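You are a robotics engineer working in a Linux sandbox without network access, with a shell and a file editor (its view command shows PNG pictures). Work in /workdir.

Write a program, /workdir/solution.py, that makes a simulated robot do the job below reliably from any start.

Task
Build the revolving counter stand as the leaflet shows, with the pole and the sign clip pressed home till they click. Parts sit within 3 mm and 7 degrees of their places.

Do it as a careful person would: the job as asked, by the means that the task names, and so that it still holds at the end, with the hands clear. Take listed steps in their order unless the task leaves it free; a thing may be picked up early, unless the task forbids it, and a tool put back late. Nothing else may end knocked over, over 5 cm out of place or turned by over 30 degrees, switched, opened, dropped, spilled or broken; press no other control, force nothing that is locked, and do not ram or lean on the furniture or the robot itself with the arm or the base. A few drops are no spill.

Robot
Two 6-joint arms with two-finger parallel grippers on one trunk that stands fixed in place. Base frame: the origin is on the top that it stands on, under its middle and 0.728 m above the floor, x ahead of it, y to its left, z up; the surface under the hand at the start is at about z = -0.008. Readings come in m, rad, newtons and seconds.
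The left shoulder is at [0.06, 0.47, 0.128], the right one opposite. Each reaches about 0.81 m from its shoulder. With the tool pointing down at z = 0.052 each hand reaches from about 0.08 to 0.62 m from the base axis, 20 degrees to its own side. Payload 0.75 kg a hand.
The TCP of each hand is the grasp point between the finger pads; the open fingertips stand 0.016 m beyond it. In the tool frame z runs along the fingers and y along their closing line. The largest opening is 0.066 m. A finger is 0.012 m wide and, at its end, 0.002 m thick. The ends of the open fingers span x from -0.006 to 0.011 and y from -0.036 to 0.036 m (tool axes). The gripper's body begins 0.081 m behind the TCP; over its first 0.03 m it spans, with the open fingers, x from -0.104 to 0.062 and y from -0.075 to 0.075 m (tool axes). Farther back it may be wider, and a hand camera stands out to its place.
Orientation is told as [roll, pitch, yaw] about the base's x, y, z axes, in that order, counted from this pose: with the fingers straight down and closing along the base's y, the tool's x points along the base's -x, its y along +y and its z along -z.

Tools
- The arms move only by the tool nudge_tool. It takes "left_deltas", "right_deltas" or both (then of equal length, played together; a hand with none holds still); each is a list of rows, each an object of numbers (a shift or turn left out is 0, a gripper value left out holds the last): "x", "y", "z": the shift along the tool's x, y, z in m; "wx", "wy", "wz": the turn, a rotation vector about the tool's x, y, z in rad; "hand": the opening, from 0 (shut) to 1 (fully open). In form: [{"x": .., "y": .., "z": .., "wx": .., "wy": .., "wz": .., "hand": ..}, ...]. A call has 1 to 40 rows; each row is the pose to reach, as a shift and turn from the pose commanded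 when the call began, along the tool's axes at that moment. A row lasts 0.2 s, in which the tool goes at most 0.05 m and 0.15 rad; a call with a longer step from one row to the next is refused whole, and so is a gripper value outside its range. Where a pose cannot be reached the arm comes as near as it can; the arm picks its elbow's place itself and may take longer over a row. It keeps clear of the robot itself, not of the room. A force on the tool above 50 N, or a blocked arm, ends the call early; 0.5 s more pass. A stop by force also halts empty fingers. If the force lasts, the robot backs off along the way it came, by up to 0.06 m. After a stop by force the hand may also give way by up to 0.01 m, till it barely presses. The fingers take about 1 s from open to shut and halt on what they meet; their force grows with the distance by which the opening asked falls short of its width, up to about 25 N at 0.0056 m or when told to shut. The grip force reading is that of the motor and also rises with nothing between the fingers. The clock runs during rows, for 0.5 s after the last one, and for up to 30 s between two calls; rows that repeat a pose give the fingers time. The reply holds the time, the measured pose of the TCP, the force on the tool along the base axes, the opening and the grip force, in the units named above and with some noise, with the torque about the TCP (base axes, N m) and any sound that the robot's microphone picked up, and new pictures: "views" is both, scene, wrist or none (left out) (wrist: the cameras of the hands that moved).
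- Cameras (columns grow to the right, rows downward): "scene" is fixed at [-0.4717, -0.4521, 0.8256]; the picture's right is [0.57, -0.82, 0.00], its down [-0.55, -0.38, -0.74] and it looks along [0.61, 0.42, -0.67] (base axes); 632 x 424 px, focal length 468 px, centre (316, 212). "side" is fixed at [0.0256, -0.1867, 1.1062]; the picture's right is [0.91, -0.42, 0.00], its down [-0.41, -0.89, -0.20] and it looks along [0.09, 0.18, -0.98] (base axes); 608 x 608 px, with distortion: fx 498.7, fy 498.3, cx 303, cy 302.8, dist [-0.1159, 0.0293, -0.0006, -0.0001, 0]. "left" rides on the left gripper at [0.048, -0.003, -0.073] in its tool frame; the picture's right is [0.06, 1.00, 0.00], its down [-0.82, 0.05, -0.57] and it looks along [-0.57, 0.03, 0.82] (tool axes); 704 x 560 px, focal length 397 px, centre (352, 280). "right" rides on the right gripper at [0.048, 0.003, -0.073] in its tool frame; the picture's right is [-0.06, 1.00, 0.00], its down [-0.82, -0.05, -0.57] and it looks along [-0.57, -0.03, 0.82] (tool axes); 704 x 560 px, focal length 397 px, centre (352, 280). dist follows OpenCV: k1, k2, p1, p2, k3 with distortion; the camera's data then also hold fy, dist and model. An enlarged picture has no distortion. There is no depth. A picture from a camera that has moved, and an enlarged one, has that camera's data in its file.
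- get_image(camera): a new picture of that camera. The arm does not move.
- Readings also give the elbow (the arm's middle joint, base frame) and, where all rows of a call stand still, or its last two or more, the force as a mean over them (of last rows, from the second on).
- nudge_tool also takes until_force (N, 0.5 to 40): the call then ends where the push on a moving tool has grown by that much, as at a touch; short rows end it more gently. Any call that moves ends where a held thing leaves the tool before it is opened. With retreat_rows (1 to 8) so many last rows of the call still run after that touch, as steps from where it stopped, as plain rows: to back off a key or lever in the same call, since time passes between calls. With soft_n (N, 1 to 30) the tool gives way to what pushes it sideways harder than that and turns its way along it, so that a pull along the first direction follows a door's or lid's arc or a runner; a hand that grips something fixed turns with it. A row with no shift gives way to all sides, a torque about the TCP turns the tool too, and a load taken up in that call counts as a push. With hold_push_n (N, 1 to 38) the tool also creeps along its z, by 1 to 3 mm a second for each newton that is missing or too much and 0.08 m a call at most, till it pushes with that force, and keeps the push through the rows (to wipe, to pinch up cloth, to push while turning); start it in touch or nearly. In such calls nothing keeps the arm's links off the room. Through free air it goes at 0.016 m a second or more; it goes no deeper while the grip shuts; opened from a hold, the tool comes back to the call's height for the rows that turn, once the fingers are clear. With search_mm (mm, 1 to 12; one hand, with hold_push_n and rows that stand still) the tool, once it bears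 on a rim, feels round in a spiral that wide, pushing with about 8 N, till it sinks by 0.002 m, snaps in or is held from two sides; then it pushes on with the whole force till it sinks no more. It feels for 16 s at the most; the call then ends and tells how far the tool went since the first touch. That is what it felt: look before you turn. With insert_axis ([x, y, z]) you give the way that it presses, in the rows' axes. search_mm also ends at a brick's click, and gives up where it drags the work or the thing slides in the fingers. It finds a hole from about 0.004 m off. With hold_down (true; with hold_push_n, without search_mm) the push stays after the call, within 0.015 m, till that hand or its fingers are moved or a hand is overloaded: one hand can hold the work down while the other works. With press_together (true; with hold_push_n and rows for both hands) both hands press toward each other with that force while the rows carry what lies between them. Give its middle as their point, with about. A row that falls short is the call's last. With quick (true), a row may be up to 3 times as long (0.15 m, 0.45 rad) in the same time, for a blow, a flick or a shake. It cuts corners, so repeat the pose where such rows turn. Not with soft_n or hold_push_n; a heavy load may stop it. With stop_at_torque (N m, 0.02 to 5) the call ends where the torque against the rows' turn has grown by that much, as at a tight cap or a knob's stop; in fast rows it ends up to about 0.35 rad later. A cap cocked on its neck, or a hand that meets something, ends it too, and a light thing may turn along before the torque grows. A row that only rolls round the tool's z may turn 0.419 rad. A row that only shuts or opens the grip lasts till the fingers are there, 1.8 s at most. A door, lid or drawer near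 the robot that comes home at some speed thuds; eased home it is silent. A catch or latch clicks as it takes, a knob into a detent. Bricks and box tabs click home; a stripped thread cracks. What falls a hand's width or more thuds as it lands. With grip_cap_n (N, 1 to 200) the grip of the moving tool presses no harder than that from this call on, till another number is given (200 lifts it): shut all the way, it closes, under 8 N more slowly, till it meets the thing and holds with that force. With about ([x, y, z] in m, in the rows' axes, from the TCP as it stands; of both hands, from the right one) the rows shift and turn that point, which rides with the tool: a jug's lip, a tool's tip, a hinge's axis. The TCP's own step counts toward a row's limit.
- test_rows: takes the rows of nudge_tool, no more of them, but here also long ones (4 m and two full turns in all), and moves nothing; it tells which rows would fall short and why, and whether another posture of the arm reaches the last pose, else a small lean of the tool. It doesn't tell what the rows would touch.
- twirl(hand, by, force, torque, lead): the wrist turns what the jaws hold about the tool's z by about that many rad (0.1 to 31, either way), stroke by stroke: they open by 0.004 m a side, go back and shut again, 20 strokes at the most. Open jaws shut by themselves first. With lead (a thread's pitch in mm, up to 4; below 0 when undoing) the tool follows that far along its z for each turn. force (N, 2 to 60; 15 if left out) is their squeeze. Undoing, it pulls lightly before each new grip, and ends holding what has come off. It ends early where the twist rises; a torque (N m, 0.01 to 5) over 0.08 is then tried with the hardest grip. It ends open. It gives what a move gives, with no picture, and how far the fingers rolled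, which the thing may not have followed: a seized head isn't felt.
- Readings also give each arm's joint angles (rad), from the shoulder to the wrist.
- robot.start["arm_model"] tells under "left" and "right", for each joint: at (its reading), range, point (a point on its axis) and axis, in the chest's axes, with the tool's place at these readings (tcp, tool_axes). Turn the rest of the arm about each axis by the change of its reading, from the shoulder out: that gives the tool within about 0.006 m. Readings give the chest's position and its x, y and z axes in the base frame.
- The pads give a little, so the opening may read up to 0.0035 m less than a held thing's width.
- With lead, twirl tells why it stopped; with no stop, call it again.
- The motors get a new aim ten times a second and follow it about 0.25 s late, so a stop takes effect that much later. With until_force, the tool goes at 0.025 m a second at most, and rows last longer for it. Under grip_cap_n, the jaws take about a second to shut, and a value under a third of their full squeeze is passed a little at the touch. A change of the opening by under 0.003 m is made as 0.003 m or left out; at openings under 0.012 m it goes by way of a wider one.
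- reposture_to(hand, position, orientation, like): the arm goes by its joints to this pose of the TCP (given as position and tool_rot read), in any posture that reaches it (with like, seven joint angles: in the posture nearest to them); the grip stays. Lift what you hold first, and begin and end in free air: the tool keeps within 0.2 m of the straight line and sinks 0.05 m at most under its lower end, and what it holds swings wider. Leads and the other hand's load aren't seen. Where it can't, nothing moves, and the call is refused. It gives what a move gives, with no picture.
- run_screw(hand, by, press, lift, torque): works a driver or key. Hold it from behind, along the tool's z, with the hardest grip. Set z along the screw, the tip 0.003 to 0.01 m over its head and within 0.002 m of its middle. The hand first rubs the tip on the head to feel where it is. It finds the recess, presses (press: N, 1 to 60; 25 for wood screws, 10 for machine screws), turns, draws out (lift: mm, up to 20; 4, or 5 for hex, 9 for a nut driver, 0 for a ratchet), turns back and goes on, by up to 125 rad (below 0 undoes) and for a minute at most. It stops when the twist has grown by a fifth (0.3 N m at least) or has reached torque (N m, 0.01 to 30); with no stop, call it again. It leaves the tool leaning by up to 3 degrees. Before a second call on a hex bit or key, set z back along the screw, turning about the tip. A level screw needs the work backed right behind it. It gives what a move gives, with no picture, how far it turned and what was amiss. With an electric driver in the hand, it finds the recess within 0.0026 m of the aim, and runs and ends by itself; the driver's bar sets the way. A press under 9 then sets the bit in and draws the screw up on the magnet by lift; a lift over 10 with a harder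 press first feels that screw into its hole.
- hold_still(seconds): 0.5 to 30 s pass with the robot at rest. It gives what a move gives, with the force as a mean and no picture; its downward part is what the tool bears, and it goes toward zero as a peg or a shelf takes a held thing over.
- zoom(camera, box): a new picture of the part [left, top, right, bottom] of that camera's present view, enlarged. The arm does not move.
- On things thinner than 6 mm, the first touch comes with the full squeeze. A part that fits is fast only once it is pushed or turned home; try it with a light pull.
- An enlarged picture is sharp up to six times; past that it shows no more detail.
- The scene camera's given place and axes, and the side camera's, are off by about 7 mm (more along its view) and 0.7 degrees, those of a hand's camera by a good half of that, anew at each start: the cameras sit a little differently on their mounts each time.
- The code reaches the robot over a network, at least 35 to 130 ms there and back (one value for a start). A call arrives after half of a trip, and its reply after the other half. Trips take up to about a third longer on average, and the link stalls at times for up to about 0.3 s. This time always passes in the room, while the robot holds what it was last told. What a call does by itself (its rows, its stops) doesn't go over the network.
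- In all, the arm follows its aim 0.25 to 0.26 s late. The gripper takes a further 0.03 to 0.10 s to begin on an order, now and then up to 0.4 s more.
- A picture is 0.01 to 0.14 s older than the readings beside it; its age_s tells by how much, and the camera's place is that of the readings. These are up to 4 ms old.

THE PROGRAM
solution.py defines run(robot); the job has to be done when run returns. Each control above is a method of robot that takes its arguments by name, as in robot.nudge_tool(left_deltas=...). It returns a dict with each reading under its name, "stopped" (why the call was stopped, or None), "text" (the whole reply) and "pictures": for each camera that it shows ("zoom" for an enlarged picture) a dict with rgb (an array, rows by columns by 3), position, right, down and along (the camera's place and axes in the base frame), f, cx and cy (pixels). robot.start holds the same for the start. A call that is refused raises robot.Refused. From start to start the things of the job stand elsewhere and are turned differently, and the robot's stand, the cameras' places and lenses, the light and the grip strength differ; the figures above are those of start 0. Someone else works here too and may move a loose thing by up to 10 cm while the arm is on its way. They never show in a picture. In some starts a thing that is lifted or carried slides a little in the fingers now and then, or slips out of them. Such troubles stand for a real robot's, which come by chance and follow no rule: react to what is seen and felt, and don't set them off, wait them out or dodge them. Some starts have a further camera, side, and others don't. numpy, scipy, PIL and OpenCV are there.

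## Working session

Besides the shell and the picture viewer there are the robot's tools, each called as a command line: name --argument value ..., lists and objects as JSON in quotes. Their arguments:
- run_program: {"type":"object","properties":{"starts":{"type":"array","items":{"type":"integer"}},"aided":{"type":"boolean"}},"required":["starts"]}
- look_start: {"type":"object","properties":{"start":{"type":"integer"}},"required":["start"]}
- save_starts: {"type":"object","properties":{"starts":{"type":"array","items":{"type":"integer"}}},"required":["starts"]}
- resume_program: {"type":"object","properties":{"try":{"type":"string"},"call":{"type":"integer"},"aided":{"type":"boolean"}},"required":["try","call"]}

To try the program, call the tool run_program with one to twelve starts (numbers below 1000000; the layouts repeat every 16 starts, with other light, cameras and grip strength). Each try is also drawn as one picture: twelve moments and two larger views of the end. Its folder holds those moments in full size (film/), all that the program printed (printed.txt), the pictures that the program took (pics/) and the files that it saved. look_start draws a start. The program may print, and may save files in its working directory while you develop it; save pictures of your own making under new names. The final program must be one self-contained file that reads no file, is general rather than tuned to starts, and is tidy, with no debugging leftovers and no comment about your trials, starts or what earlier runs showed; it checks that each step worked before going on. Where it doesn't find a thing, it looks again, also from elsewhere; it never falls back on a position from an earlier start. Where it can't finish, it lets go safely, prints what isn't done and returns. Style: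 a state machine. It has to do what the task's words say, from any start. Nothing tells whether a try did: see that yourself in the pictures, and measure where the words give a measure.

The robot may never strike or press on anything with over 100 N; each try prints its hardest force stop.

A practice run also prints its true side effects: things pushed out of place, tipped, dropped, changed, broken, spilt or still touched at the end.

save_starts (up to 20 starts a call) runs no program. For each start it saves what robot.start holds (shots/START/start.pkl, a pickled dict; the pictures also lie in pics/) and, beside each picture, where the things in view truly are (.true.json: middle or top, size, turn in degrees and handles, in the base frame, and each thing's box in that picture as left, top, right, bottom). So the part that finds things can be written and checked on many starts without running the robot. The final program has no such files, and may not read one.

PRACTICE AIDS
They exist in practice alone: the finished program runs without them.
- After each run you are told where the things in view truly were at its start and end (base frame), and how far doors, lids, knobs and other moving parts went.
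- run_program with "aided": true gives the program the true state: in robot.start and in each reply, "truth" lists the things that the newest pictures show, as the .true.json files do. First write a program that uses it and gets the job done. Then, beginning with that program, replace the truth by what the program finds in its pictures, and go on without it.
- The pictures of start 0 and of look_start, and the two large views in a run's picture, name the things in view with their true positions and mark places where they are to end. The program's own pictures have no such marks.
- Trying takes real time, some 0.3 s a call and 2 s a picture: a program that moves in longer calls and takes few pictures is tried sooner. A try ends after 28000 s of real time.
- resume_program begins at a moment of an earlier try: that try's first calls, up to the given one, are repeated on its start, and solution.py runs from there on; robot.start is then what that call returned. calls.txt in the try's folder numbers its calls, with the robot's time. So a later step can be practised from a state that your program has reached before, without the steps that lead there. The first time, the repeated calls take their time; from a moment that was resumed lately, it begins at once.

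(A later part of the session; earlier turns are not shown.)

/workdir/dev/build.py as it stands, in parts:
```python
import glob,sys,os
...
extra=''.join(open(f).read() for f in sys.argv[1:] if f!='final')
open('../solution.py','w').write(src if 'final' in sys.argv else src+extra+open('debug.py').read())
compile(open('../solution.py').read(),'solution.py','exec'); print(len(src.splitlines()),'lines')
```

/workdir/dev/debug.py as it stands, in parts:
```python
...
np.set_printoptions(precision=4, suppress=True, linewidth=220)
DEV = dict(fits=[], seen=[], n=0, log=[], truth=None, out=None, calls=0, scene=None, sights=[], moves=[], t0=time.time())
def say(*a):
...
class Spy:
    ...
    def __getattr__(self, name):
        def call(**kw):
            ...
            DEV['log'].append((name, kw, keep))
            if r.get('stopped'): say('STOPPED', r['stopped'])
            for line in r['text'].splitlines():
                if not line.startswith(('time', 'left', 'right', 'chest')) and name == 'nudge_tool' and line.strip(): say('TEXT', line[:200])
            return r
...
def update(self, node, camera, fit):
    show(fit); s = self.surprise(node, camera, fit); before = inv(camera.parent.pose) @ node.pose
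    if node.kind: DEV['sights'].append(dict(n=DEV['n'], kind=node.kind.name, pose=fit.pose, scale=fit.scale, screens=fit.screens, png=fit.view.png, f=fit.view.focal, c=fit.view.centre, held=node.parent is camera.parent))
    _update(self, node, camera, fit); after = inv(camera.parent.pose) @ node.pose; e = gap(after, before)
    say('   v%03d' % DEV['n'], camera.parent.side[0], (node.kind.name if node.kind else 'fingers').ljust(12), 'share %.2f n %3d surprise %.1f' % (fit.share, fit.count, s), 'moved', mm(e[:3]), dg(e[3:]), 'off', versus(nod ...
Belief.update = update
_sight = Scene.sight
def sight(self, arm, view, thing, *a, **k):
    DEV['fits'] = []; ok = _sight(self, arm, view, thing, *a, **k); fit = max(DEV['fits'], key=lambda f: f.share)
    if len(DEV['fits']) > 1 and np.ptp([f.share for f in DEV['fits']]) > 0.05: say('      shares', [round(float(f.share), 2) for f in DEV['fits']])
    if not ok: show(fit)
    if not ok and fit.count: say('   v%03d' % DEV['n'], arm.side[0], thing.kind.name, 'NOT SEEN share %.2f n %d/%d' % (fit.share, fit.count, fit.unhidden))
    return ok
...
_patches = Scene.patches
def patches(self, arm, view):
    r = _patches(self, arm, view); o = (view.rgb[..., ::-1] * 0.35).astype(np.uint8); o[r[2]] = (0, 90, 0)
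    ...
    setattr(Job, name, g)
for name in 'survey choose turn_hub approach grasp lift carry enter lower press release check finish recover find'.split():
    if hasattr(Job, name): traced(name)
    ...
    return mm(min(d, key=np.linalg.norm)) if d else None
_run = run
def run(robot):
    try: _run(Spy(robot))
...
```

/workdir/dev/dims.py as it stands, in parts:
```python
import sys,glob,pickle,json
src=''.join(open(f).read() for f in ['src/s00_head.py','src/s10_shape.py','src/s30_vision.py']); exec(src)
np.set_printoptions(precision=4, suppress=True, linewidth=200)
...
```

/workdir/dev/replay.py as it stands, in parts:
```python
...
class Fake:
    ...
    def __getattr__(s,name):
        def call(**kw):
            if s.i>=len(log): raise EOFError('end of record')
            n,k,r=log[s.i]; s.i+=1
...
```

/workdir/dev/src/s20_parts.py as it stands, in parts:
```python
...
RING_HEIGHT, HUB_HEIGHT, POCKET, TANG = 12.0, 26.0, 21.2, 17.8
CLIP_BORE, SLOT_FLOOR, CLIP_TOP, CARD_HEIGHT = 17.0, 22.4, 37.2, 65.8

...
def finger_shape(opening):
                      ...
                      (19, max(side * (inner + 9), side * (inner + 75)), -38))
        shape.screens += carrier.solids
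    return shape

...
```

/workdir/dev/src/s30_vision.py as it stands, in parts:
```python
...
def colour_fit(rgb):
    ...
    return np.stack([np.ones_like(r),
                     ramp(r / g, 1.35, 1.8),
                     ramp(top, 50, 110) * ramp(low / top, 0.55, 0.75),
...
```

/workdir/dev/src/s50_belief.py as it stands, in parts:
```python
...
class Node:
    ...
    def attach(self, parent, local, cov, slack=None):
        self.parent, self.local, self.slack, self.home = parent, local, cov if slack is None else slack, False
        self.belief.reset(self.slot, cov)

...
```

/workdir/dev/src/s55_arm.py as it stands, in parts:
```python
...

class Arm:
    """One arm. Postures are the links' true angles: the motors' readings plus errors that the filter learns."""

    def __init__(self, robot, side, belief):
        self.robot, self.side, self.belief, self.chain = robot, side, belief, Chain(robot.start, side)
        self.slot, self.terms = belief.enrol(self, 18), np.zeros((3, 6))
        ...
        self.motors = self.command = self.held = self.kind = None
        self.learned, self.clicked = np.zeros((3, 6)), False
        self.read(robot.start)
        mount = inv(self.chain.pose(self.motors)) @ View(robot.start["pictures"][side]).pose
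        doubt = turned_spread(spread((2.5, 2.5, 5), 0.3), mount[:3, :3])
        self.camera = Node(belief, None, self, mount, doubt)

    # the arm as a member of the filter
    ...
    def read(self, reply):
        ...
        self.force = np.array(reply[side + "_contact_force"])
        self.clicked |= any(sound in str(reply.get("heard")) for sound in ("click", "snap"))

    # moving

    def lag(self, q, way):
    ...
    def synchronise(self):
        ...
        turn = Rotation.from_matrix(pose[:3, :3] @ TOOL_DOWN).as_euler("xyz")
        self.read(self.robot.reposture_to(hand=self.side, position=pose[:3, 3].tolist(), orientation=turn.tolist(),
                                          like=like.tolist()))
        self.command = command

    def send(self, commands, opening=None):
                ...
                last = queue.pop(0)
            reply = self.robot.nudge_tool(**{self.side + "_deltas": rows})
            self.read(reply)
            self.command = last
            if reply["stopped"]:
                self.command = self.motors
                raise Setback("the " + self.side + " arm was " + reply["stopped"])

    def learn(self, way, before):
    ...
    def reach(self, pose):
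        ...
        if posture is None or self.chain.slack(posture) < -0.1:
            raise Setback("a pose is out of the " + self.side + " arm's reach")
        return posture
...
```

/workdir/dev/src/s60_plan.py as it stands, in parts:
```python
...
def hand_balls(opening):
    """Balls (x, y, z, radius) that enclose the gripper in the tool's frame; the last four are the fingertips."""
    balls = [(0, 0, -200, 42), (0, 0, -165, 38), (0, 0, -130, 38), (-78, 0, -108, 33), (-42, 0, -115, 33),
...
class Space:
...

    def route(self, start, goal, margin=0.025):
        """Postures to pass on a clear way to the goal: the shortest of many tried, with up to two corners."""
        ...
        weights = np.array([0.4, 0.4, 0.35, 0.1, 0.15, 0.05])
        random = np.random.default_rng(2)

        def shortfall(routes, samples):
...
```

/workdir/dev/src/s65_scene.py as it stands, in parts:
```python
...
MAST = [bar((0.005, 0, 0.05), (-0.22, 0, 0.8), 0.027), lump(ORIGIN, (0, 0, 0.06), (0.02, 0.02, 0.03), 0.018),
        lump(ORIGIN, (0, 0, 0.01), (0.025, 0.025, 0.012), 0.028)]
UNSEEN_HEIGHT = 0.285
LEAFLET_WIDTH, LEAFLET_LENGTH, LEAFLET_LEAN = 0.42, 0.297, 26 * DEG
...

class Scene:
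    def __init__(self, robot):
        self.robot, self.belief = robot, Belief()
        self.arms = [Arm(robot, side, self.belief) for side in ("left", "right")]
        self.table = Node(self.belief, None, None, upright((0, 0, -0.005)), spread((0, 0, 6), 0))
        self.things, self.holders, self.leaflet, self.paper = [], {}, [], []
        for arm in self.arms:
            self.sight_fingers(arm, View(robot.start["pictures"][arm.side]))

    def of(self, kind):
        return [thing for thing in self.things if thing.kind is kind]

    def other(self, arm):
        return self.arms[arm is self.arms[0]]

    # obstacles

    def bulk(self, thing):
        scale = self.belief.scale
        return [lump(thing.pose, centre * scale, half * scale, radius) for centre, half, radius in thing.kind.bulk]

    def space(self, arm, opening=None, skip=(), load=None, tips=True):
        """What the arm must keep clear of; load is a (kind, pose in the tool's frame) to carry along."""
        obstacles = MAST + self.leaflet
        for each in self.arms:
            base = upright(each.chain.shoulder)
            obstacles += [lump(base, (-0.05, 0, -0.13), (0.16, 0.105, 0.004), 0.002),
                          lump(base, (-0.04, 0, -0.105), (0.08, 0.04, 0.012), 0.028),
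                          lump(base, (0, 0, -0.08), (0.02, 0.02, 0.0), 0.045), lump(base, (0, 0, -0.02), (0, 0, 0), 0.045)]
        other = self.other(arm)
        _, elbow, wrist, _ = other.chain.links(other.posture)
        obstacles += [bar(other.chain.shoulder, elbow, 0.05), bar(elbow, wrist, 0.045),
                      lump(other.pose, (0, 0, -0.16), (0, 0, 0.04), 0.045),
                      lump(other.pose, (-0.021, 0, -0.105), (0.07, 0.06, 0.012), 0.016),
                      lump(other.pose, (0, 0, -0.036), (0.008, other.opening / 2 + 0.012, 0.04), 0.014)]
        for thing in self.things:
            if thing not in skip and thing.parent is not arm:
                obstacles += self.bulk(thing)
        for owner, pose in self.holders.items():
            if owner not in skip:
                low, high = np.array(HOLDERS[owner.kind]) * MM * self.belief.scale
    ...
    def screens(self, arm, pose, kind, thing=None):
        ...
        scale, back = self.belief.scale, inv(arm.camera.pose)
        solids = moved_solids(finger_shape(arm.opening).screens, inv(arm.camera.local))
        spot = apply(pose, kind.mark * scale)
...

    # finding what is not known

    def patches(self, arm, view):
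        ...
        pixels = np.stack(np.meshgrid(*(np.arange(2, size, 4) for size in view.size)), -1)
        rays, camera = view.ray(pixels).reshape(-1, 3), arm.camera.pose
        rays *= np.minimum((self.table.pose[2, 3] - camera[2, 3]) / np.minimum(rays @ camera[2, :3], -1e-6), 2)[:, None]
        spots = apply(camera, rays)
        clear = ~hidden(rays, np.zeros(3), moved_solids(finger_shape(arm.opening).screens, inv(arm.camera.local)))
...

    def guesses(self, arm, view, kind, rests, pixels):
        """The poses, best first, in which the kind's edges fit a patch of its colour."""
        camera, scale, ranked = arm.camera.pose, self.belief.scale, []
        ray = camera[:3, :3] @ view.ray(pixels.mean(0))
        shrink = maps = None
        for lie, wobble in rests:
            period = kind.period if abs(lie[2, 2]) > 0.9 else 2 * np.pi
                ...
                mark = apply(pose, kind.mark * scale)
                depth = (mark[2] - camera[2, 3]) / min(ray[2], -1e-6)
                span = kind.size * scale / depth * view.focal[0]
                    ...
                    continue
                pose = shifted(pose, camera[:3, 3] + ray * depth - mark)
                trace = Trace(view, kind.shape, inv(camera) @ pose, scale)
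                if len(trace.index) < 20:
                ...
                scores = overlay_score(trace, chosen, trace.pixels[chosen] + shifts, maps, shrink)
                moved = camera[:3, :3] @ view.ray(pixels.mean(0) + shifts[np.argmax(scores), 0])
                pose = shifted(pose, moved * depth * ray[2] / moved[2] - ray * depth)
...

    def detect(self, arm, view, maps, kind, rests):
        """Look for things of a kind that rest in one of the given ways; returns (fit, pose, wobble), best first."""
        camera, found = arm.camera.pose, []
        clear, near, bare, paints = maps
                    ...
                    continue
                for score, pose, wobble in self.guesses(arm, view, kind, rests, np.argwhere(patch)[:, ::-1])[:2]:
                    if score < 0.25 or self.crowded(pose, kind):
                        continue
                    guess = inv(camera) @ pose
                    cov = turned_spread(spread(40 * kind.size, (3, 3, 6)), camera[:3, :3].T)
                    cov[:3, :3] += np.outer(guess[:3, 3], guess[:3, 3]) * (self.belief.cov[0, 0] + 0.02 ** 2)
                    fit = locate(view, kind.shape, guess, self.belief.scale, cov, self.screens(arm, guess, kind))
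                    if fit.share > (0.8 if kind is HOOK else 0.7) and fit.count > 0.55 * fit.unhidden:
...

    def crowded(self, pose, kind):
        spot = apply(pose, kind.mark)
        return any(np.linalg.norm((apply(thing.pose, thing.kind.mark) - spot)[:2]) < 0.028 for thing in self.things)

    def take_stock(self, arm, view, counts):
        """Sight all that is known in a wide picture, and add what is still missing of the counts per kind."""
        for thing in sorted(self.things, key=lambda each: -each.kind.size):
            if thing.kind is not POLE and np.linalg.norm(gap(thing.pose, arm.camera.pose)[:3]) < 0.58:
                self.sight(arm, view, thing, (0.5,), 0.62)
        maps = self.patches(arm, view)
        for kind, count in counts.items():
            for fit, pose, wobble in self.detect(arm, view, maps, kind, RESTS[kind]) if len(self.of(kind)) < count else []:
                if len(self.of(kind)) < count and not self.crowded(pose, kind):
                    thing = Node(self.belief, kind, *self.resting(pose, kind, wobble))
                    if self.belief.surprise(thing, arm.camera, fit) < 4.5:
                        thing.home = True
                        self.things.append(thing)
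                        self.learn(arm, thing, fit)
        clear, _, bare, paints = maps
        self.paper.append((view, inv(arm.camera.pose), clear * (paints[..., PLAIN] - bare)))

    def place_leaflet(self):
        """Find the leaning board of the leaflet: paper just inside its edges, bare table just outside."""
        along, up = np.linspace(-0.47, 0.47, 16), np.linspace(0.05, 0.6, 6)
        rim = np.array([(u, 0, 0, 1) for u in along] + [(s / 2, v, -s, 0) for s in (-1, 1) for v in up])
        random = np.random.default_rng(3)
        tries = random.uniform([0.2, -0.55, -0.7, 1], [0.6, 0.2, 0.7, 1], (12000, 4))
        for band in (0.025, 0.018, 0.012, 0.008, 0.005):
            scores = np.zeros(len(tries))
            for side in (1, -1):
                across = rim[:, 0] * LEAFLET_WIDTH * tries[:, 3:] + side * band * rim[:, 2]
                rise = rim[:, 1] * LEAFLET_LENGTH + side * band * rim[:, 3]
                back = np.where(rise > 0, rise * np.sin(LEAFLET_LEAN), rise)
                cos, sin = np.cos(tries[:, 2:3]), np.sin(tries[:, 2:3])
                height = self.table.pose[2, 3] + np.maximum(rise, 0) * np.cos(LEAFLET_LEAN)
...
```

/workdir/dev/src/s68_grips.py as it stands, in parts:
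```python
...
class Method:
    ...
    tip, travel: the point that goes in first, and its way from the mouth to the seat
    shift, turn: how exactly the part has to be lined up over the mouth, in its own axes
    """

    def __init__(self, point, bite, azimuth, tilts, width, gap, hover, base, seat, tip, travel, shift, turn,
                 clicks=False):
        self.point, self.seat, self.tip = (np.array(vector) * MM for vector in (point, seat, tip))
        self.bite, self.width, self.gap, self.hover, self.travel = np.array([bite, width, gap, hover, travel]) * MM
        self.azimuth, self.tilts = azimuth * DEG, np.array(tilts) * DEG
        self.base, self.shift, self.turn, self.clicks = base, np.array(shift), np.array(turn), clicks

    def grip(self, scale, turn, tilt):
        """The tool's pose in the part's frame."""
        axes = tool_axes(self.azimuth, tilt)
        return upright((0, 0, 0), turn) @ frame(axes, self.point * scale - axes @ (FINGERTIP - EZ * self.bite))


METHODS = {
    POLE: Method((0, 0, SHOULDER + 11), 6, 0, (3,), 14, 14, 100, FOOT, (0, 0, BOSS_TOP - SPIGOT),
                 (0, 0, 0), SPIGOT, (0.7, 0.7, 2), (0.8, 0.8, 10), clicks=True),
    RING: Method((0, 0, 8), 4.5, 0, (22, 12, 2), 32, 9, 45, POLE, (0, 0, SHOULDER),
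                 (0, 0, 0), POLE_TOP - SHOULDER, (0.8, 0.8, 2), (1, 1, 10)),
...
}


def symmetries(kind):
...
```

```bash
cd /workdir/dev; cat > h1.py <<'E'
import pickle,re,collections
exec(open('final.py').read())
np.set_printoptions(precision=3,suppress=True,linewidth=200)
start,out=pickle.load(open('../runs/018_start0/cal2.pkl','rb'))
D=[]
why=collections.Counter()
for side,target,z,tilt,b,az,radii,poses,qs,t,op in out:
    m=re.search(r'\(row (\d+): ([^;]*);',t)
    if m: why[(side,target,m[2])]+=1
    k=int(m[1])-2 if m else None
    if m and 'body' not in m[2]: D.append((side,target,poses[max(k-1,0)],None,z,tilt,wrap(az-b),radii[k],op,b)) if k>0 else None; continue
    if m and k<1: continue
    D.append((side,target,poses[k-1] if m else poses[-1],poses[k] if m else None,z,tilt,wrap(az-b),radii[k] if m else 0,op,b))
if __name__=='__main__':
  print(why)
  for tg in('shoulder',):
    for zz in (0.01,0.03,0.06,0.09,0.13,0.2):
        print(tg,zz,' '.join('%d/%d:%d'%(d[6]/DEG,d[5]/DEG,d[7]*1e3) for d in sorted(D,key=lambda d:abs(d[6])) if d[1]==tg and d[4]==zz and d[3] is not None))
E
python3 h1.py
```

```text
Counter({('left', 'shoulder', "the arm would meet the robot's body"): 204, ('left', 'mast', "the arm would meet the robot's body"): 58, ('right', 'mast', "the arm would meet the robot's body"): 43, ('left', 'shoulder', 'joint 6 at its end (1 is at the shoulder)'): 12, ('left', 'mast', 'joint 6 at its end (1 is at the shoulder)'): 3, ('right', 'mast', 'joint 6 at its end (1 is at the shoulder)'): 2, ('left', 'shoulder', 'joint 1 at its end (1 is at the shoulder)'): 1})
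shoulder 0.01 1/6:179 7/16:189 8/8:179 -9/22:199 15/7:179 17/19:194 18/13:184 21/9:174 21/13:179 23/23:179 32/31:194 -33/19:184 35/23:184 -36/30:204 -37/14:174 -44/16:189 -45/13:184 48/19:189 -49/20:194 50/13:179 53/11:184 -59/15:189 -61/0:174 -65/7:189 67/21:194 -68/13:184 75/2:179 76/29:194 -76/20:189 -77/29:184 78/31:179 -79/19:189 -80/0:184 82/19:189 -84/28:184 -95/0:174 -96/21:169 -97/32:169 98/10:179 100/13:169 -102/7:174 -104/22:174 -109/20:159 110/19:164 115/3:169 123/25:149 -126/17:144 128/31:149 130/32:139 131/23:149 133/25:144 136/25:144 147/15:134 148/33:129 148/13:139
shoulder 0.03 -7/26:199 -12/14:179 20/27:194 20/21:179 -25/9:159 -26/3:154 -28/13:164 28/13:164 34/20:174 -34/22:174 -45/25:184 -55/12:169 58/26:189 -64/6:179 64/13:174 69/13:179 79/33:174 -82/28:169 91/27:169 -93/9:169 99/11:174 106/28:164 -114/27:159 116/27:159 -117/14:169 118/0:174 119/17:164 122/23:159 132/4:164 134/17:154 151/0:149 -154/3:149
shoulder 0.06 -8/11:134 -15/8:134 15/26:144 -20/5:139 27/27:169 -29/4:144 33/0:149 -33/12:154 34/10:154 -38/28:174 -40/21:169 44/8:144 48/8:154 53/20:164 -63/13:169 -63/30:164 67/2:154 68/9:159 79/22:169 80/6:159 83/16:154 84/32:159 85/17:164 86/34:164 95/20:164 97/28:154 -98/34:159 -103/23:149 108/28:159 108/33:159 -111/26:154 112/10:164 -115/24:154 126/1:159 -126/14:154 -129/14:144 -132/4:144 140/32:129 145/16:139 -145/25:134 147/25:129 -151/31:124 152/11:134
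shoulder 0.09 3/33:124 4/29:119 7/6:119 7/4:109 10/4:114 -13/19:119 21/1:119 22/3:124 -22/26:129 23/6:129 -23/27:119 32/28:134 37/17:139 -41/18:144 -44/31:139 -53/3:144 -53/29:144 63/30:144 -68/13:149 73/20:149 77/12:154 79/8:144 -92/10:139 -94/14:144 96/28:139 -103/32:149 107/28:149 -112/23:144 -113/26:144 -114/27:139 -122/32:149 -126/10:134 -128/7:134 134/20:139 143/20:129 144/12:124 146/14:129 148/0:134 152/20:119 153/17:124
shoulder 0.13 18/22:89 -22/15:74 26/21:94 26/29:109 33/22:99 47/12:89 -51/0:84 -53/23:94 60/8:89 60/5:84 -65/18:89 67/0:84 69/11:89 72/2:89 -78/26:89 79/23:99 84/6:89 85/16:94 -89/22:94 -94/15:94 -95/25:94 -99/31:89 105/8:84 105/32:94 106/5:84 -108/2:84 -108/31:89 -109/20:89 109/10:84 112/22:89 120/11:79 -127/16:79 132/17:79
shoulder 0.2 27/26:74
```

```bash
cd /workdir/dev; cat > h2.py <<'E'
from h1 import *
from scipy.optimize import least_squares
S=[d for d in D if d[1]=='shoulder']; M=[d for d in D if d[1]=='mast']
def pts(d,balls):
    p=d[2] if d[3] is None else frame(d[2][:3,:3],(d[2][:3,3]+d[3][:3,3])/2)
    return apply(p,balls[:,:3])
def box(c,cen,half,r): return np.linalg.norm(np.maximum(np.abs(c-cen)-half,0),axis=-1)-r
def evalS(x,balls,show=False):
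    res=[];who=[]
    for d in S:
        c=pts(d,balls)-[0.06,0.47,0]
        cl=np.array([box(c,[x[0],0,x[1]],np.abs([x[2],x[3],x[4]]),x[5]),box(c,[0,0,x[6]],np.abs([0,0,x[8]]),x[7])])-balls[:,3]
        v=cl.min(); who.append(np.unravel_index(cl.argmin(),cl.shape)); res.append(v if d[3] is not None else min(v,0))
    if show: print(collections.Counter((int(a),int(b)) for a,b in who))
    return np.array(res)*1e3
B=hand_balls(0.066)
f=least_squares(lambda x:evalS(x,B),[0,0.04,0.01,0.01,0.03,0.06,0.11,0.05,0.005],loss='soft_l1',x_scale=0.01)
r=evalS(f.x,B,True); print(f.x,r.std(),np.percentile(r,[0,5,50,95,100]))
# free balls
B0=np.array([(0,0,-200,42),(0,0,-130,38),(-78,0,-108,33),(51,0,-80,14),(0,50,-100,28),(0,25,-50,17),(0,30,10,8)])*MM
def mk(y):
    b=y.reshape(-1,4); return np.vstack([b,b*[1,-1,1,1]])
f=least_squares(lambda x:np.r_[evalS(x[:9],mk(x[9:])),(x[9:]-B0.ravel())*60],np.r_[f.x,B0.ravel()],loss='soft_l1',x_scale=0.01,max_nfev=60)
r=evalS(f.x[:9],mk(f.x[9:]),True); print(f.x[:9],r.std(),np.percentile(r,[0,5,50,95,100])); print(f.x[9:].reshape(-1,4)*1e3)
for side in('left','right'):
  for zz in (0.01,0.03,0.06,0.09,0.13,0.2):
    print(side,zz,' '.join('b%d %d/%d:%d'%(d[9]/DEG,d[6]/DEG,d[5]/DEG,d[7]*1e3) for d in sorted(M,key=lambda d:abs(d[6])) if d[0]==side and d[4]==zz))
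E
python3 h2.py
```

```text
Counter({(0, 18): 36, (0, 9): 29, (0, 17): 28, (0, 10): 26, (0, 5): 24, (0, 12): 18, (1, 17): 13, (0, 13): 13, (1, 18): 12, (0, 14): 10, (0, 16): 8, (0, 11): 6, (1, 15): 5, (0, 15): 4, (1, 16): 4, (1, 5): 4, (1, 9): 3, (0, 8): 1, (1, 14): 1, (0, 3): 1, (1, 12): 1, (1, 6): 1})
[0.    0.028 0.035 0.034 0.014 0.075 0.133 0.024 0.028] 5.839261948206661 [-17.564  -8.891   0.      9.692  43.99 ]
Counter({(0, 6): 75, (0, 13): 52, (0, 11): 32, (0, 4): 22, (1, 13): 18, (1, 6): 17, (0, 10): 14, (1, 4): 7, (0, 3): 5, (1, 11): 3, (0, 9): 1, (0, 2): 1, (1, 10): 1})
[-0.001  0.038  0.021  0.018 -0.     0.091  0.129  0.027  0.036] 4.139598729133112 [-19.086  -6.582   0.      6.181  27.241]
[[   0.       0.    -200.      42.   ]
 [  -0.       0.    -130.      38.   ]
 [ -74.449    3.763 -105.487   31.643]
 [  71.236   -6.732  -75.023   -4.841]
 [   2.226   44.04   -75.263   35.231]
 [   0.      25.     -50.      17.   ]
 [   2.538   36.142  -13.745   21.331]]
left 0.01 b23 3/28:129 b49 -22/29:124 b19 40/5:89 b71 -40/18:104 b73 -54/2:94 b36 -76/5:104 b66 82/3:104 b46 -100/19:94 b21 -100/4:104 b32 -100/22:89 b48 103/27:84 b28 113/19:84 b63 -115/5:89 b97 122/9:89 b17 -139/29:64 b89 166/19:79 b92 167/11:99 b95 168/12:99 b51 -171/29:49
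left 0.03 b41 -47/33:124 b63 -50/25:114 b86 70/2:89 b106 118/7:79 b28 118/1:79 b100 -123/18:74 b108 -132/24:69 b11 147/26:64 b20 -169/15:74
left 0.06 b34 -19/17:84 b95 56/28:104 b22 -64/19:89 b78 -80/24:89 b44 -82/24:84 b70 95/29:64 b90 104/4:64 b94 106/15:64 b53 -108/17:64 b16 115/9:64 b47 150/17:64 b18 153/7:74
left 0.09 b20 3/2:54 b78 -15/29:114 b14 43/12:59 b88 -44/15:74 b69 -104/23:69 b26 -175/0:94
left 0.13 b45 -29/17:69 b78 -81/24:89 b84 117/18:59 b90 128/31:34 b89 -132/23:49 b91 134/4:99 b78 154/32:0 b39 163/29:0
left 0.2 b106 23/30:109 b78 -27/28:89 b48 -55/19:0 b70 79/0:0 b59 -92/14:54 b55 102/30:0 b60 -107/19:49 b24 111/21:0 b89 115/10:69 b97 130/8:89 b82 -148/23:0 b90 151/32:0 b15 -172/26:0
right 0.01 b-66 6/16:109 b-94 -36/11:99 b-83 -55/13:104 b-51 91/18:99 b-79 108/13:89 b-15 117/19:84 b-90 124/4:89 b-86 124/30:74 b-34 -128/28:74 b-55 -131/4:89 b-20 135/20:74 b-23 -159/7:94 b-29 176/12:89
right 0.03 b-17 -43/34:119 b-29 44/16:89 b-71 -67/11:99 b-48 -170/6:99
right 0.06 b-33 -7/12:79 b-32 -10/1:59 b-70 11/23:104 b-107 -78/19:94 b-66 90/23:84 b-93 124/15:69 b-33 133/1:64
right 0.09 b-64 17/21:94 b-88 21/0:69 b-41 -26/16:59 b-18 44/5:54 b-107 63/8:74 b-61 65/13:74 b-88 110/22:74 b-102 135/7:74 b-63 -157/26:39 b-52 -172/20:49 b-72 174/1:94
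right 0.13 b-23 49/16:49 b-87 -77/20:49 b-59 -127/9:54 b-10 -143/29:0 b-54 148/7:34 b-92 -167/24:0 b-32 -179/19:34
right 0.2 b-23 -19/28:39 b-47 52/4:0 b-43 81/17:49 b-11 -129/11:0 b-98 132/13:74 b-36 -173/22:0
```

```bash
cd /workdir/dev; cat > h3.py <<'E'
from h1 import *
from scipy.optimize import least_squares
M=[d for d in D if d[1]=='mast']; S=[d for d in D if d[1]=='shoulder']
def pts(d,balls):
    p=d[2] if d[3] is None else frame(d[2][:3,:3],(d[2][:3,3]+d[3][:3,3])/2)
    return apply(p,balls[:,:3])
def cl(c,obs): return np.array([np.linalg.norm(np.maximum(np.abs((c-ce)@ax)-h,0),axis=-1)-r for ax,ce,h,r in obs])
def ev(set_,obs,B):
    r=[]
    for d in set_:
        v=(cl(pts(d,B),obs)-B[:,3]).min(); r.append(v if d[3] is not None else min(v,0))
    return np.array(r)*1e3
def st(r): return np.percentile(r,[0,5,25,50,75,95,100])
B=hand_balls(0.03)
print(st(ev(M,MAST,B)))
def mk(x): return [bar((x[0],0,0.05),(x[1],0,0.8),x[2]),lump(ORIGIN,(x[6],0,x[3]),np.abs([x[4],x[4],x[7]]),x[5])]
for BB in (B,hand_balls(0.066)):
    f=least_squares(lambda x:ev(M,mk(x),BB),[0.005,-0.22,0.03,0.02,0.02,0.04,0,0.01],loss='soft_l1',x_scale=0.01); print(f.x,st(f.fun))
def mk(x): return [lump(upright((0.06,0.47,0.128)),(0,0,x[0]),np.abs([x[1],x[1],x[2]]),x[3]),lump(upright((0.06,0.47,0.128)),(0,0,-0.02),(0,0,0),0.045)]
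f=least_squares(lambda x:ev(S,mk(x),hand_balls(0.066)),[-0.1,0.03,0.014,0.075],loss='soft_l1',x_scale=0.01); print(f.x,st(f.fun))
r=f.fun
for d,v in zip(S,r):
    if abs(v)>10: print('%.2f az %d tilt %d r %d b %d: %.0f'%(d[4],d[6]/DEG,d[5]/DEG,d[7]*1e3,d[9]/DEG,v),end='; ')
E
python3 h3.py
```

```text
[-22.593 -14.497  -9.49   -6.472  -3.12    0.      3.101]
[ 0.015 -0.252  0.019  0.039  0.01   0.039  0.002 -0.001] [-13.436  -5.99   -2.244   0.      1.908   7.11   10.767]
[ 0.019 -0.256  0.016  0.026  0.016  0.025  0.002  0.005] [-12.606  -8.013  -2.517   0.      1.982   7.496  15.068]
[-4.975  0.035  4.891  0.072] [-17.87   -9.709  -1.793   0.      2.897   9.469  57.109]
0.09 az 32 tilt 28 r 134 b -105: 11; 0.03 az 79 tilt 33 r 174 b -58: -10; 0.09 az 148 tilt 0 r 134 b -100: 10; 0.03 az -82 tilt 28 r 169 b -60: -18; 0.01 az 115 tilt 3 r 169 b -51: -12; 0.01 az -126 tilt 17 r 144 b -92: -12; 0.03 az 91 tilt 27 r 169 b -43: -12; 0.20 az 27 tilt 26 r 74 b -56: 57; 0.09 az -53 tilt 3 r 144 b -83: 13; 0.09 az 3 tilt 33 r 124 b -30: -12; 0.01 az -95 tilt 0 r 174 b -70: -11; 0.01 az 100 tilt 13 r 169 b -59: -12; 0.13 az 26 tilt 29 r 109 b -28: 23; 0.01 az 23 tilt 23 r 179 b -48: -14; 0.13 az 33 tilt 22 r 99 b -92: 12; 0.06 az -38 tilt 28 r 174 b -12: 10; 0.01 az 78 tilt 31 r 179 b -58: -13; 0.09 az 77 tilt 12 r 154 b -106: 13; 0.06 az 126 tilt 1 r 159 b -94: 11; 0.06 az 48 tilt 8 r 154 b -12: 10; 0.09 az 4 tilt 29 r 119 b -70: -11; 0.06 az 15 tilt 26 r 144 b -90: -14; 
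```

```bash
cd /workdir/dev; python3 - <<'E'
p='src/s65_scene.py'; s=open(p).read()
s=s.replace("""        lump(ORIGIN, (0, 0, 0.01), (0.025, 0.025, 0.012), 0.028)]""","""        lump(ORIGIN, (0, 0, 0.01), (0.025, 0.025, 0.012), 0.028), lump(ORIGIN, (0, 0, 0.04), (0.01, 0.01, 0), 0.04)]""")
open(p,'w').write(s)
p='debug.py'; s=open(p).read()
s=s.replace("DEV = dict(","import os\nDEV = dict(verbose=os.environ.get('V'), ")
open(p,'w').write(s)
E
python3 build.py; (V=1 timeout 200 python3 replay.py 017_start1 >/dev/null & V=1 timeout 200 python3 replay.py 017_start8 > /dev/null; wait); grep -h "candidate hub" rp/017_start[18]/log.txt | cut -c1-120
python3 - <<'E'
import cv2,numpy as np
for st,(x,y) in((1,(287,105)),(8,(232,112))):
    im=cv2.imread(f'/workdir/runs/017_start{st}/v008.jpg'); c=im[y-45:y+45,x-45:x+45]; cv2.imwrite(f'/tmp/c{st}.png',cv2.resize(c,None,fx=5,fy=5,interpolation=cv2.INTER_CUBIC))
    print(st,im[y-9,x-6][::-1],im[y+9,x+6][::-1],im[y-12,x][::-1],im[y+40,x+40][::-1])
E
python3 mont.py m.png 4 0.7 /tmp/c1.png /tmp/c8.png rp/017_start1/p009.jpg rp/017_start8/p008.jpg
```

```text
1726 lines
1 [240 165 146] [245 142 123] [248 157 136] [174 193 163]
8 [244 186 198] [196 146 157] [236 183 191] [146 176 150]
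```

View /workdir/dev/m.png

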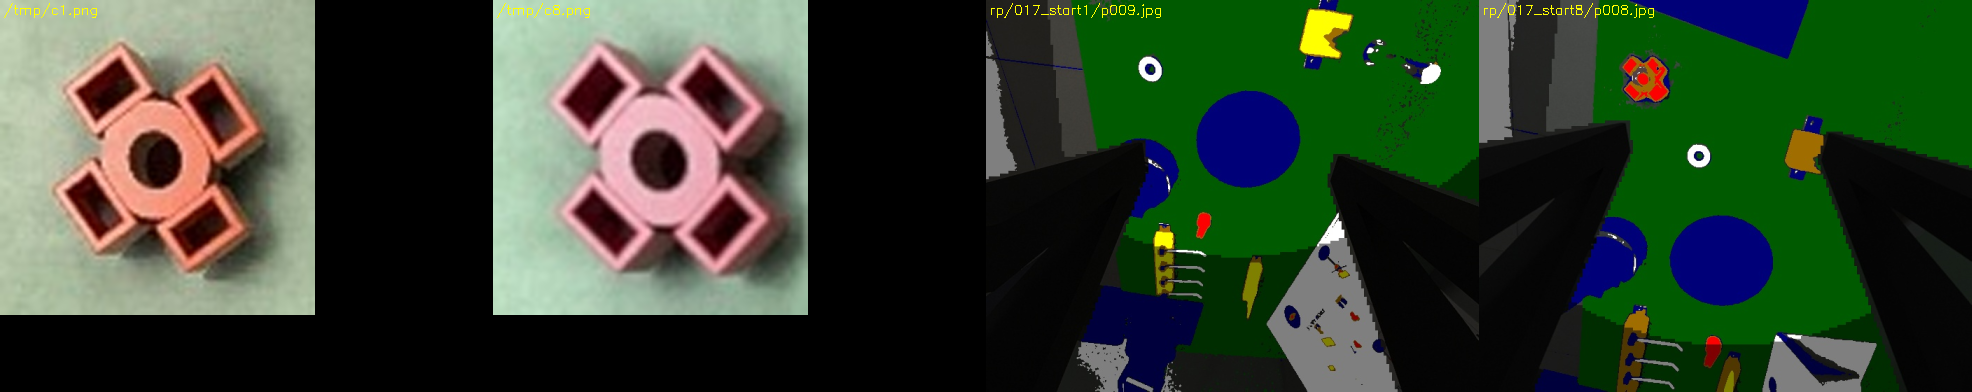

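```bash
cd /workdir/dev; python3 - <<'E'
p='src/s30_vision.py'; s=open(p).read()
s=s.replace("""ramp(r / g, 1.35, 1.8),""","""ramp(r / g / np.maximum(g / b, 1) ** 0.6, 1.14, 1.36),""")
open(p,'w').write(s)
E
python3 build.py; sed -i 's/if s.i>=len(log)/if s.i>=min(len(log),int(os.environ.get("N",99999)))/' replay.py; ls -d ../runs/017_* | xargs -n1 basename | N=26 V=1 xargs -P2 -n1 python3 replay.py >/dev/null; grep -h "candidate hub" rp/017_start[18]/log.txt | cut -c1-120; for d in rp/017*; do echo $d $(grep -A20 'scale' $d/log.txt | grep -v "offsets\|scale\|real\|leaflet" | cut -c7-19,56-120 | sed 's/[-0-9. ]*tilt.*off//; s/yaw//;s/  */ /g' | tr '\n' ';'); done
```

```text
1726 lines
[ 18]    v008 candidate hub share 0.83 overlap 1.00 px [289. 107.]
[ 18]    v008 candidate hub share 0.83 overlap 1.00 px [289. 107.]
[ 18]    v008 candidate hub share 0.83 overlap 1.00 px [242. 114.]
[ 18]    v008 candidate hub share 0.83 overlap 1.00 px [242. 114.]
rp/017_start1 foot .1 0.1] off [-0.5 0.2 0.4];hook [2.6 0.4] off [0.8 1.3 0.1];hook [3.6 0.8] off [ 1. -0.2 -0.6];hook [3.7 0.4] off [ 1.1 0.2 -0.5];hook [3.4 0.1] off [1.6 0.3 0.2];sign clip . 0.] off [ 0.6 0.9 -0.2];bearing ring . -0.] off [-0.6 -1.2 0.7];sign card [-1. 0.2] off [1.3 4.1 3.4];pole's block .1 0. ] off [-2.6 0.3 -0.1];hub .1 0. ] off [-2.3 -1.6 0.6];pole .1 0. ] off [-2.6 0.3 0. ];
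rp/017_start2 hook [1.9 0.4] off [-2.5 -0.9 -6.4];hook [ 2.9 -0.1] off [-1. 1.8 -6.3];hook [2.1 0.1] off [-1.1 0.2 -6.4];sign clip 0. 0.] off [ 1.9 2.1 -4.4];sign card [-5. 0.6] off [ 4.4 -1. -3.3];foot .1 0. ] off [ 3.9 2.5 -3.6];hook [2.4 0.1] off [ 0.6 2.4 -5.4];bearing ring . 0.] off [ 4.8 3.2 -4.3];hub 0. -0.] off [ 6.9 4.5 -4.1];pole's block 0.1 -0. ] off [ 4.4 1.3 -3.3];pole 0.1 -0. ] off [ 4.4 1.3 -3.5];
rp/017_start3 hook .2 -0.2] off [-3.6 0.4 -1.7];hook [ 2.6 -0.1] off [-3.1 -0.9 -2. ];hook [ 3.3 -0.1] off [-2.8 -2. -1.6];sign clip 0.1 0. ] off [-4.1 1.7 -1.4];sign card [-5.8 0.3] off [-0.6 -0.6 -0.8];foot .1 0.1] off [-5.6 -0.1 -0.9];hook [ 2.5 -0.1] off [-3.8 -0.1 -2. ];pole's block 0.1 -0.1] off [-7.6 0.7 -2.9];bearing ring . -0.] off [-5.8 -0.5 -0.8];hub 0. -0.] off [-6.7 0.5 -0.9];pole 0.1 -0.1] off [-7.6 0.7 -2.9];
rp/017_start4 foot .1 0. ] off [-6.8 2.1 -2.3];hook [3.4 0.2] off [-6.1 2.4 -4.5];hook [2.6 0.2] off [-6.2 3.2 -3.6];hook [3.2 0.2] off [-6.2 3.2 -3.8];hook [3. 0.1] off [-6. 2.9 -3.9];sign clip [-0.1 0. ] off [-6.4 4.3 -1.9];sign card [-3. -0.1] off [-4.7 4.7 -0.4];pole's block .1 0.1] off [-9. 1.2 -2.6];bearing ring . 0.] off [-7.7 -0.1 -1.8];hub 0. -0.1] off [-8. 0.2 -2.6];pole .1 0.1] off [-9. 1.2 -2.7];
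rp/017_start5 foot .1 0.1] off [-6.1 -1. -2.6];hook [ 2. -0.] off [-11.1 -1.8 -3. ];hook [ 2.1 -0.1] off [-9.6 -1.1 -2.1];hook [ 2.1 -0.2] off [-8.7 0.4 -1.9];hook [2.1 0.2] off [-10.7 -2.5 -1.2];sign clip t [0. 0.] off [-7. -2.1 -2.7];sign card [-2.2 -0.1] off [-7.2 -2.2 -4.8];bearing ring 0.] off [-2.8 0.9 -2.3];hub 0. -0.] off [-1.1 1.3 -2.8];pole's block 0.1 0. ] off [-4.4 -0.7 -1.9];pole 0.1 0. ] off [-4.4 -0.7 -1.5];
rp/017_start6 hook [3.7 0.1] off [ 0.4 3.1 -4.4];hook [2.4 0.3] off [-0.5 0.5 -4.2];hook [2.2 0.3] off [-0.4 2.3 -4.3];hook [3.8 0.1] off [ 2.5 3.1 -5. ];sign clip 0.1 0. ] off [ 3.4 4.1 -1.5];foot . 0.1] off [ 6.3 3.1 -1.6];bearing ring 0. -0.] off [ 7.9 5.2 -1.6];pole's block . -0.] off [ 7.8 1.3 -3.3];hub 0. -0.] off [ 9.7 1.9 -2.2];pole . -0.] off [ 7.8 1.3 -3.5];
rp/017_start7 foot .1 0.1] off [-2.9 1.5 -0.8];hook [ 2.3 -0.2] off [-4. -0.2 -1.7];hook [1.9 0.1] off [-3.7 -1.8 -0.2];hook [2.1 0.4] off [-3.6 -2.5 -0.7];hook [ 2.3 -0.3] off [-3.8 0.1 -0.8];sign card [-3.8 0.3] off [ 1.4 -0.8 2.9];sign clip 0.1 0. ] off [-2.8 3.2 -0.1];bearing ring 0. -0.] off [-4.8 1.3 0.1];pole's block 0.1 0. ] off [-3.8 2.1 -0.7];hub 0. -0.] off [-3. 1.7 -0.2];pole 0.1 0. ] off [-3.8 2.1 -0.4];
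rp/017_start8 foot . 0.] off [-6.9 0.8 -3.4];hook [2.4 0.4] off [-7.2 1. -5. ];hook [3.6 0.4] off [-8.5 1.9 -7.1];hook [2.2 0.3] off [-7.4 2.9 -5.3];hook [2.2 0.3] off [-7.4 3.4 -4.7];sign clip [ 0. -0.] off [-8.3 2.8 -3.3];bearing ring . 0.] off [-5.5 -0.5 -3.3];sign card [-2.9 -0.1] off [-5.6 2. -1.7];hub . 0.] off [-4.8 -0.4 -3. ];pole's block 0. 0.] off [-7.3 -2.4 -2. ];pole 0. 0.] off [-7.3 -2.4 -2.1];
```

```bash
cd /workdir/dev; cp -r src src_ctx4_0; python3 - <<'E'
def sub(p, pairs):
    s=open(p).read()
    for a,b in pairs:
        assert a in s,(p,a)
        s=s.replace(a,b)
    open(p,'w').write(s)

sub('src/s20_parts.py',[("""        shape.screens += carrier.solids
    return shape""","""        carrier.block((-104, min(0, side * 75), -200), (62, max(0, side * 75), -84))
        shape.screens += carrier.solids
    return shape""")])

sub('src/s50_belief.py',[("""        self.parent, self.local, self.slack, self.home = parent, local, cov if slack is None else slack, False
""","""        self.parent, self.local, self.slack = parent, local, cov if slack is None else slack
        self.lost = False
""")])
s=open('src/s50_belief.py').read()
s+='''

class Camera(Node):
    """A camera on an arm, or fixed in the room; shift and turn say how far it may be from where it is given."""

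    def __init__(self, belief, link, name, arm, shift, turn):
        self.link, self.name, self.lens = link, name, View(link.start["pictures"][name])
        mount = inv(arm.chain.pose(arm.motors)) @ self.lens.pose if arm else self.lens.pose
        super().__init__(belief, None, arm, mount, turned_spread(spread(shift, turn), mount[:3, :3]))

    def picture(self, point=None, radius=1.0):
        """A new picture; enlarged around a ball in the room, unless that ball fills most of the view."""
        lens = self.lens
        if point is not None:
            spot = apply(inv(self.pose), point)
            size = lens.size * max(2 * radius / max(spot[2], 1e-3) * lens.focal[1] / lens.size[1], 1 / 6)
            if size[0] < 0.8 * lens.size[0]:
                corner = np.clip(lens.project(spot) - size / 2, 0, lens.size - size)
                box = np.r_[corner, corner + size].astype(int).tolist()
                return View(self.link.call("zoom", camera=self.name, box=box)["pictures"]["zoom"])
        return View(self.link.call("get_image", camera=self.name)["pictures"][self.name])
'''
open('src/s50_belief.py','w').write(s)

sub('src/s55_arm.py',[('''class Arm:
''','''class Link:
    """The robot's controls, with refusals turned into setbacks; notes when something is heard to click."""

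    def __init__(self, robot):
        self.robot, self.start, self.clicked = robot, robot.start, False

    def call(self, control, **arguments):
        try:
            reply = getattr(self.robot, control)(**arguments)
        except self.robot.Refused as refusal:
            raise Setback(f"{control} was refused: {refusal}") from None
        self.clicked |= any(sound in str(reply.get("heard")) for sound in ("click", "snap"))
        return reply


class Arm:
'''),
("""    def __init__(self, robot, side, belief):
        self.robot, self.side, self.belief, self.chain = robot, side, belief, Chain(robot.start, side)""",
"""    def __init__(self, link, side, belief):
        self.link, self.side, self.belief, self.chain = link, side, belief, Chain(link.start, side)"""),
("""        self.learned, self.clicked = np.zeros((3, 6)), False
        self.read(robot.start)
        mount = inv(self.chain.pose(self.motors)) @ View(robot.start["pictures"][side]).pose
        doubt = turned_spread(spread((2.5, 2.5, 5), 0.3), mount[:3, :3])
        self.camera = Node(belief, None, self, mount, doubt)
""","""        self.learned = np.zeros((3, 6))
        self.read(link.start)
        self.camera = Camera(belief, link, side, self, (2.5, 2.5, 5), 0.3)
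"""),
("""        self.clicked |= any(sound in str(reply.get("heard")) for sound in ("click", "snap"))

    # moving""","""
    # moving"""),
("""        self.read(self.robot.reposture_to(hand=self.side, position=pose[:3, 3].tolist(), orientation=turn.tolist(),
                                          like=like.tolist()))
        self.command = command
""","""        self.read(self.link.call("reposture_to", hand=self.side, position=pose[:3, 3].tolist(),
                                 orientation=turn.tolist(), like=like.tolist()))
        self.command = command
"""),
("""            reply = self.robot.nudge_tool(**{self.side + "_deltas": rows})
            self.read(reply)
            self.command = last
            if reply["stopped"]:
                self.command = self.motors
                raise Setback("the " + self.side + " arm was " + reply["stopped"])
""","""            reply = self.link.call("nudge_tool", **{self.side + "_deltas": rows})
            self.read(reply)
            self.command = last
            if reply["stopped"] or "out of reach" in reply["text"]:
                self.command = self.motors
                if "now the measured one" not in reply["text"]:
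                    self.synchronise()
                raise Setback(f"the {self.side} arm was {reply['stopped'] or 'short of its aim'}")
"""),
("""raise Setback("a pose is out of the " + self.side + " arm's reach")""","""raise Setback(f"a pose is out of the {self.side} arm's reach")"""),
])

sub('src/s60_plan.py',[("; the last four are the fingertips",""),
("def route(self, start, goal, margin=0.025):","def route(self, start, goal, random, margin=0.025):"),
("        random = np.random.default_rng(2)\n",""),
])

s=open('src/s65_scene.py').read()
a=s.index("class Scene:"); b=s.index("    # finding what is not known")
s=s[:a]+'''class Scene:
    """The arms, the cameras and the things, as far as they are known."""

    def __init__(self, link):
        self.belief = Belief()
        self.arms = [Arm(link, side, self.belief) for side in ("left", "right")]
        self.onlooker = Camera(self.belief, link, "scene", None, (7, 7, 15), 0.7)
        self.table = Node(self.belief, None, None, upright((0, 0, -0.005)), spread((0, 0, 6), 0))
        self.things, self.holders, self.leaflet, self.paper = [], {}, [], []
        for arm in self.arms:
            self.sight_fingers(arm, arm.camera.lens)

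    def known(self):
        return [thing for thing in self.things if not any(node.lost for node in thing.lineage())]

    def of(self, kind):
        return [thing for thing in self.known() if thing.kind is kind]

    def other(self, arm):
        return self.arms[arm is self.arms[0]]

    # obstacles

    def space(self, arm, opening, skip=(), sink=0.0):
        """What the arm, with what it holds, must keep clear of; it may come nearer to the table by sink."""
        obstacles, scale = MAST + self.leaflet, self.belief.scale
        for each in self.arms:
            obstacles += [lump(upright(each.chain.shoulder), *part) for part in ARM_BASE]
        other = self.other(arm)
        _, elbow, wrist, _ = other.chain.links(other.posture)
        obstacles += [bar(other.chain.shoulder, elbow, 0.05), bar(elbow, wrist, 0.045),
                      lump(other.pose, (0, 0, -0.16), (0, 0, 0.04), 0.045),
                      lump(other.pose, (-0.021, 0, -0.105), (0.07, 0.06, 0.012), 0.016),
                      lump(other.pose, (0, 0, -0.036), (0.008, other.opening / 2 + 0.012, 0.04), 0.014)]
        for thing in self.things:
            if thing not in skip and thing.parent is not arm and not thing.lost:
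                obstacles += [lump(thing.pose, centre * scale, half * scale, radius)
                              for centre, half, radius in thing.kind.bulk]
        for owner, pose in self.holders.items():
            if owner not in skip:
                low, high = np.array(HOLDERS[owner.kind]) * MM * scale
                obstacles.append(lump(pose, (low + high) / 2, (high - low) / 2, 0.0))
        balls = hand_balls(opening)
        if arm.held:
            balls = np.vstack([balls, load_balls(arm.held.kind, arm.held.local, scale)])
        return Space(arm.chain, balls, obstacles, self.table.pose[2, 3] - sink if self.leaflet else UNSEEN_HEIGHT)

    def hands(self, camera):
        """The grippers as solids in the camera's frame."""
        return [solid for arm in self.arms
                for solid in moved_solids(finger_shape(arm.opening).screens, inv(camera.pose) @ arm.pose)]

    def screens(self, camera, pose, kind, thing=None):
        """The solids that may hide a thing at this pose in the camera's frame."""
        scale, back, solids = self.belief.scale, inv(camera.pose), self.hands(camera)
        spot = apply(pose, kind.mark * scale)
        for other in self.known():
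            centre = apply(back @ other.pose, other.kind.mark * scale)
            nearest = spot * np.clip(centre @ spot / (spot @ spot), 0, 1)
            if other is not thing and np.linalg.norm(centre - nearest) < 0.6 * (kind.size + other.kind.size):
                solids += moved_solids(other.kind.shape.solids, back @ other.pose, scale)
        holders = [(back @ place, *HOLDERS[owner.kind]) for owner, place in self.holders.items()]
        if thing is None and kind in HOLDERS and (camera.pose @ pose)[2, 2] > 0.9:
            holders.append((pose, *HOLDERS[kind]))
        for place, low, high in holders:
            holder = Shape()
            holder.block(low, high)
            solids += moved_solids(holder.solids, place, scale)
        return solids

    # looking at what is known

    def sight_fingers(self, arm, view):
        guess, slope = self.belief.expected(arm, arm.camera, 1.0)
        cov = slope @ self.belief.cov @ slope.T + spread(0.3, 0.1)
        fit = locate(view, finger_shape(arm.opening), guess, 1.0, cov)
        if fit.share > 0.6:
            self.belief.update(arm, arm.camera, fit)

    def sight(self, camera, view, thing, stirs=(0, 1, 3), least=0.5, elsewhere=()):
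        """Fit a thing where it is expected; tells whether it was seen.

        It is also tried so many times its slack from there, and at other poses on its parent, which count only
        where they fit clearly better.
        """
        belief, scale, expected = self.belief, self.belief.scale, thing.local
        best = None
        for local, stir in [(expected, stir) for stir in stirs] + [(local, 3) for local in elsewhere]:
            thing.local = local
            guess, slope = belief.expected(thing, camera, scale)
            stirring = thing.lineage() if local is expected else [thing]
            cov = slope @ belief.cov @ slope.T + spread(0.3, 0.2)
            cov += sum(slope[:, node.slot] @ node.slack @ slope[:, node.slot].T for node in stirring) * stir ** 2
            fit = locate(view, thing.kind.shape, guess, scale, cov, self.screens(camera, guess, thing.kind, thing))
            merit = fit.share - 0.03 * stir - 0.06 * (local is not expected)
            if fit.count >= 20 and merit > (best[0] + 0.02 if best else least):
                best = merit, fit, local, stir
            if best and best[1].share > 0.8:
                break
        thing.local, before = expected, belief.cov.copy()
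        if not best:
            return False
        _, fit, thing.local, stir = best
        if thing.local is not expected:
            thing.loosen(5)
        if belief.surprise(thing, camera, fit) > 3:
            for node in thing.lineage():
                node.loosen(max(stir, stirs[-1] / 3))
        if belief.surprise(thing, camera, fit) > 4.5:
            thing.local, belief.cov = expected, before
            return False
        self.learn(camera, thing, fit)
        return True

    def learn(self, camera, thing, fit):
        self.belief.update(thing, camera, fit)
        for owner in self.known():
            if owner.kind in HOLDERS and owner.parent is self.table and owner.local[2, 2] > 0.9:
                self.holders[owner] = upright(owner.pose[:3, 3], heading(owner.pose[:3, 0]))

    def look(self, camera, things, point=None, radius=1.0, **options):
        """Take one picture of the things; returns those that were seen in it."""
        view = camera.picture(point, radius)
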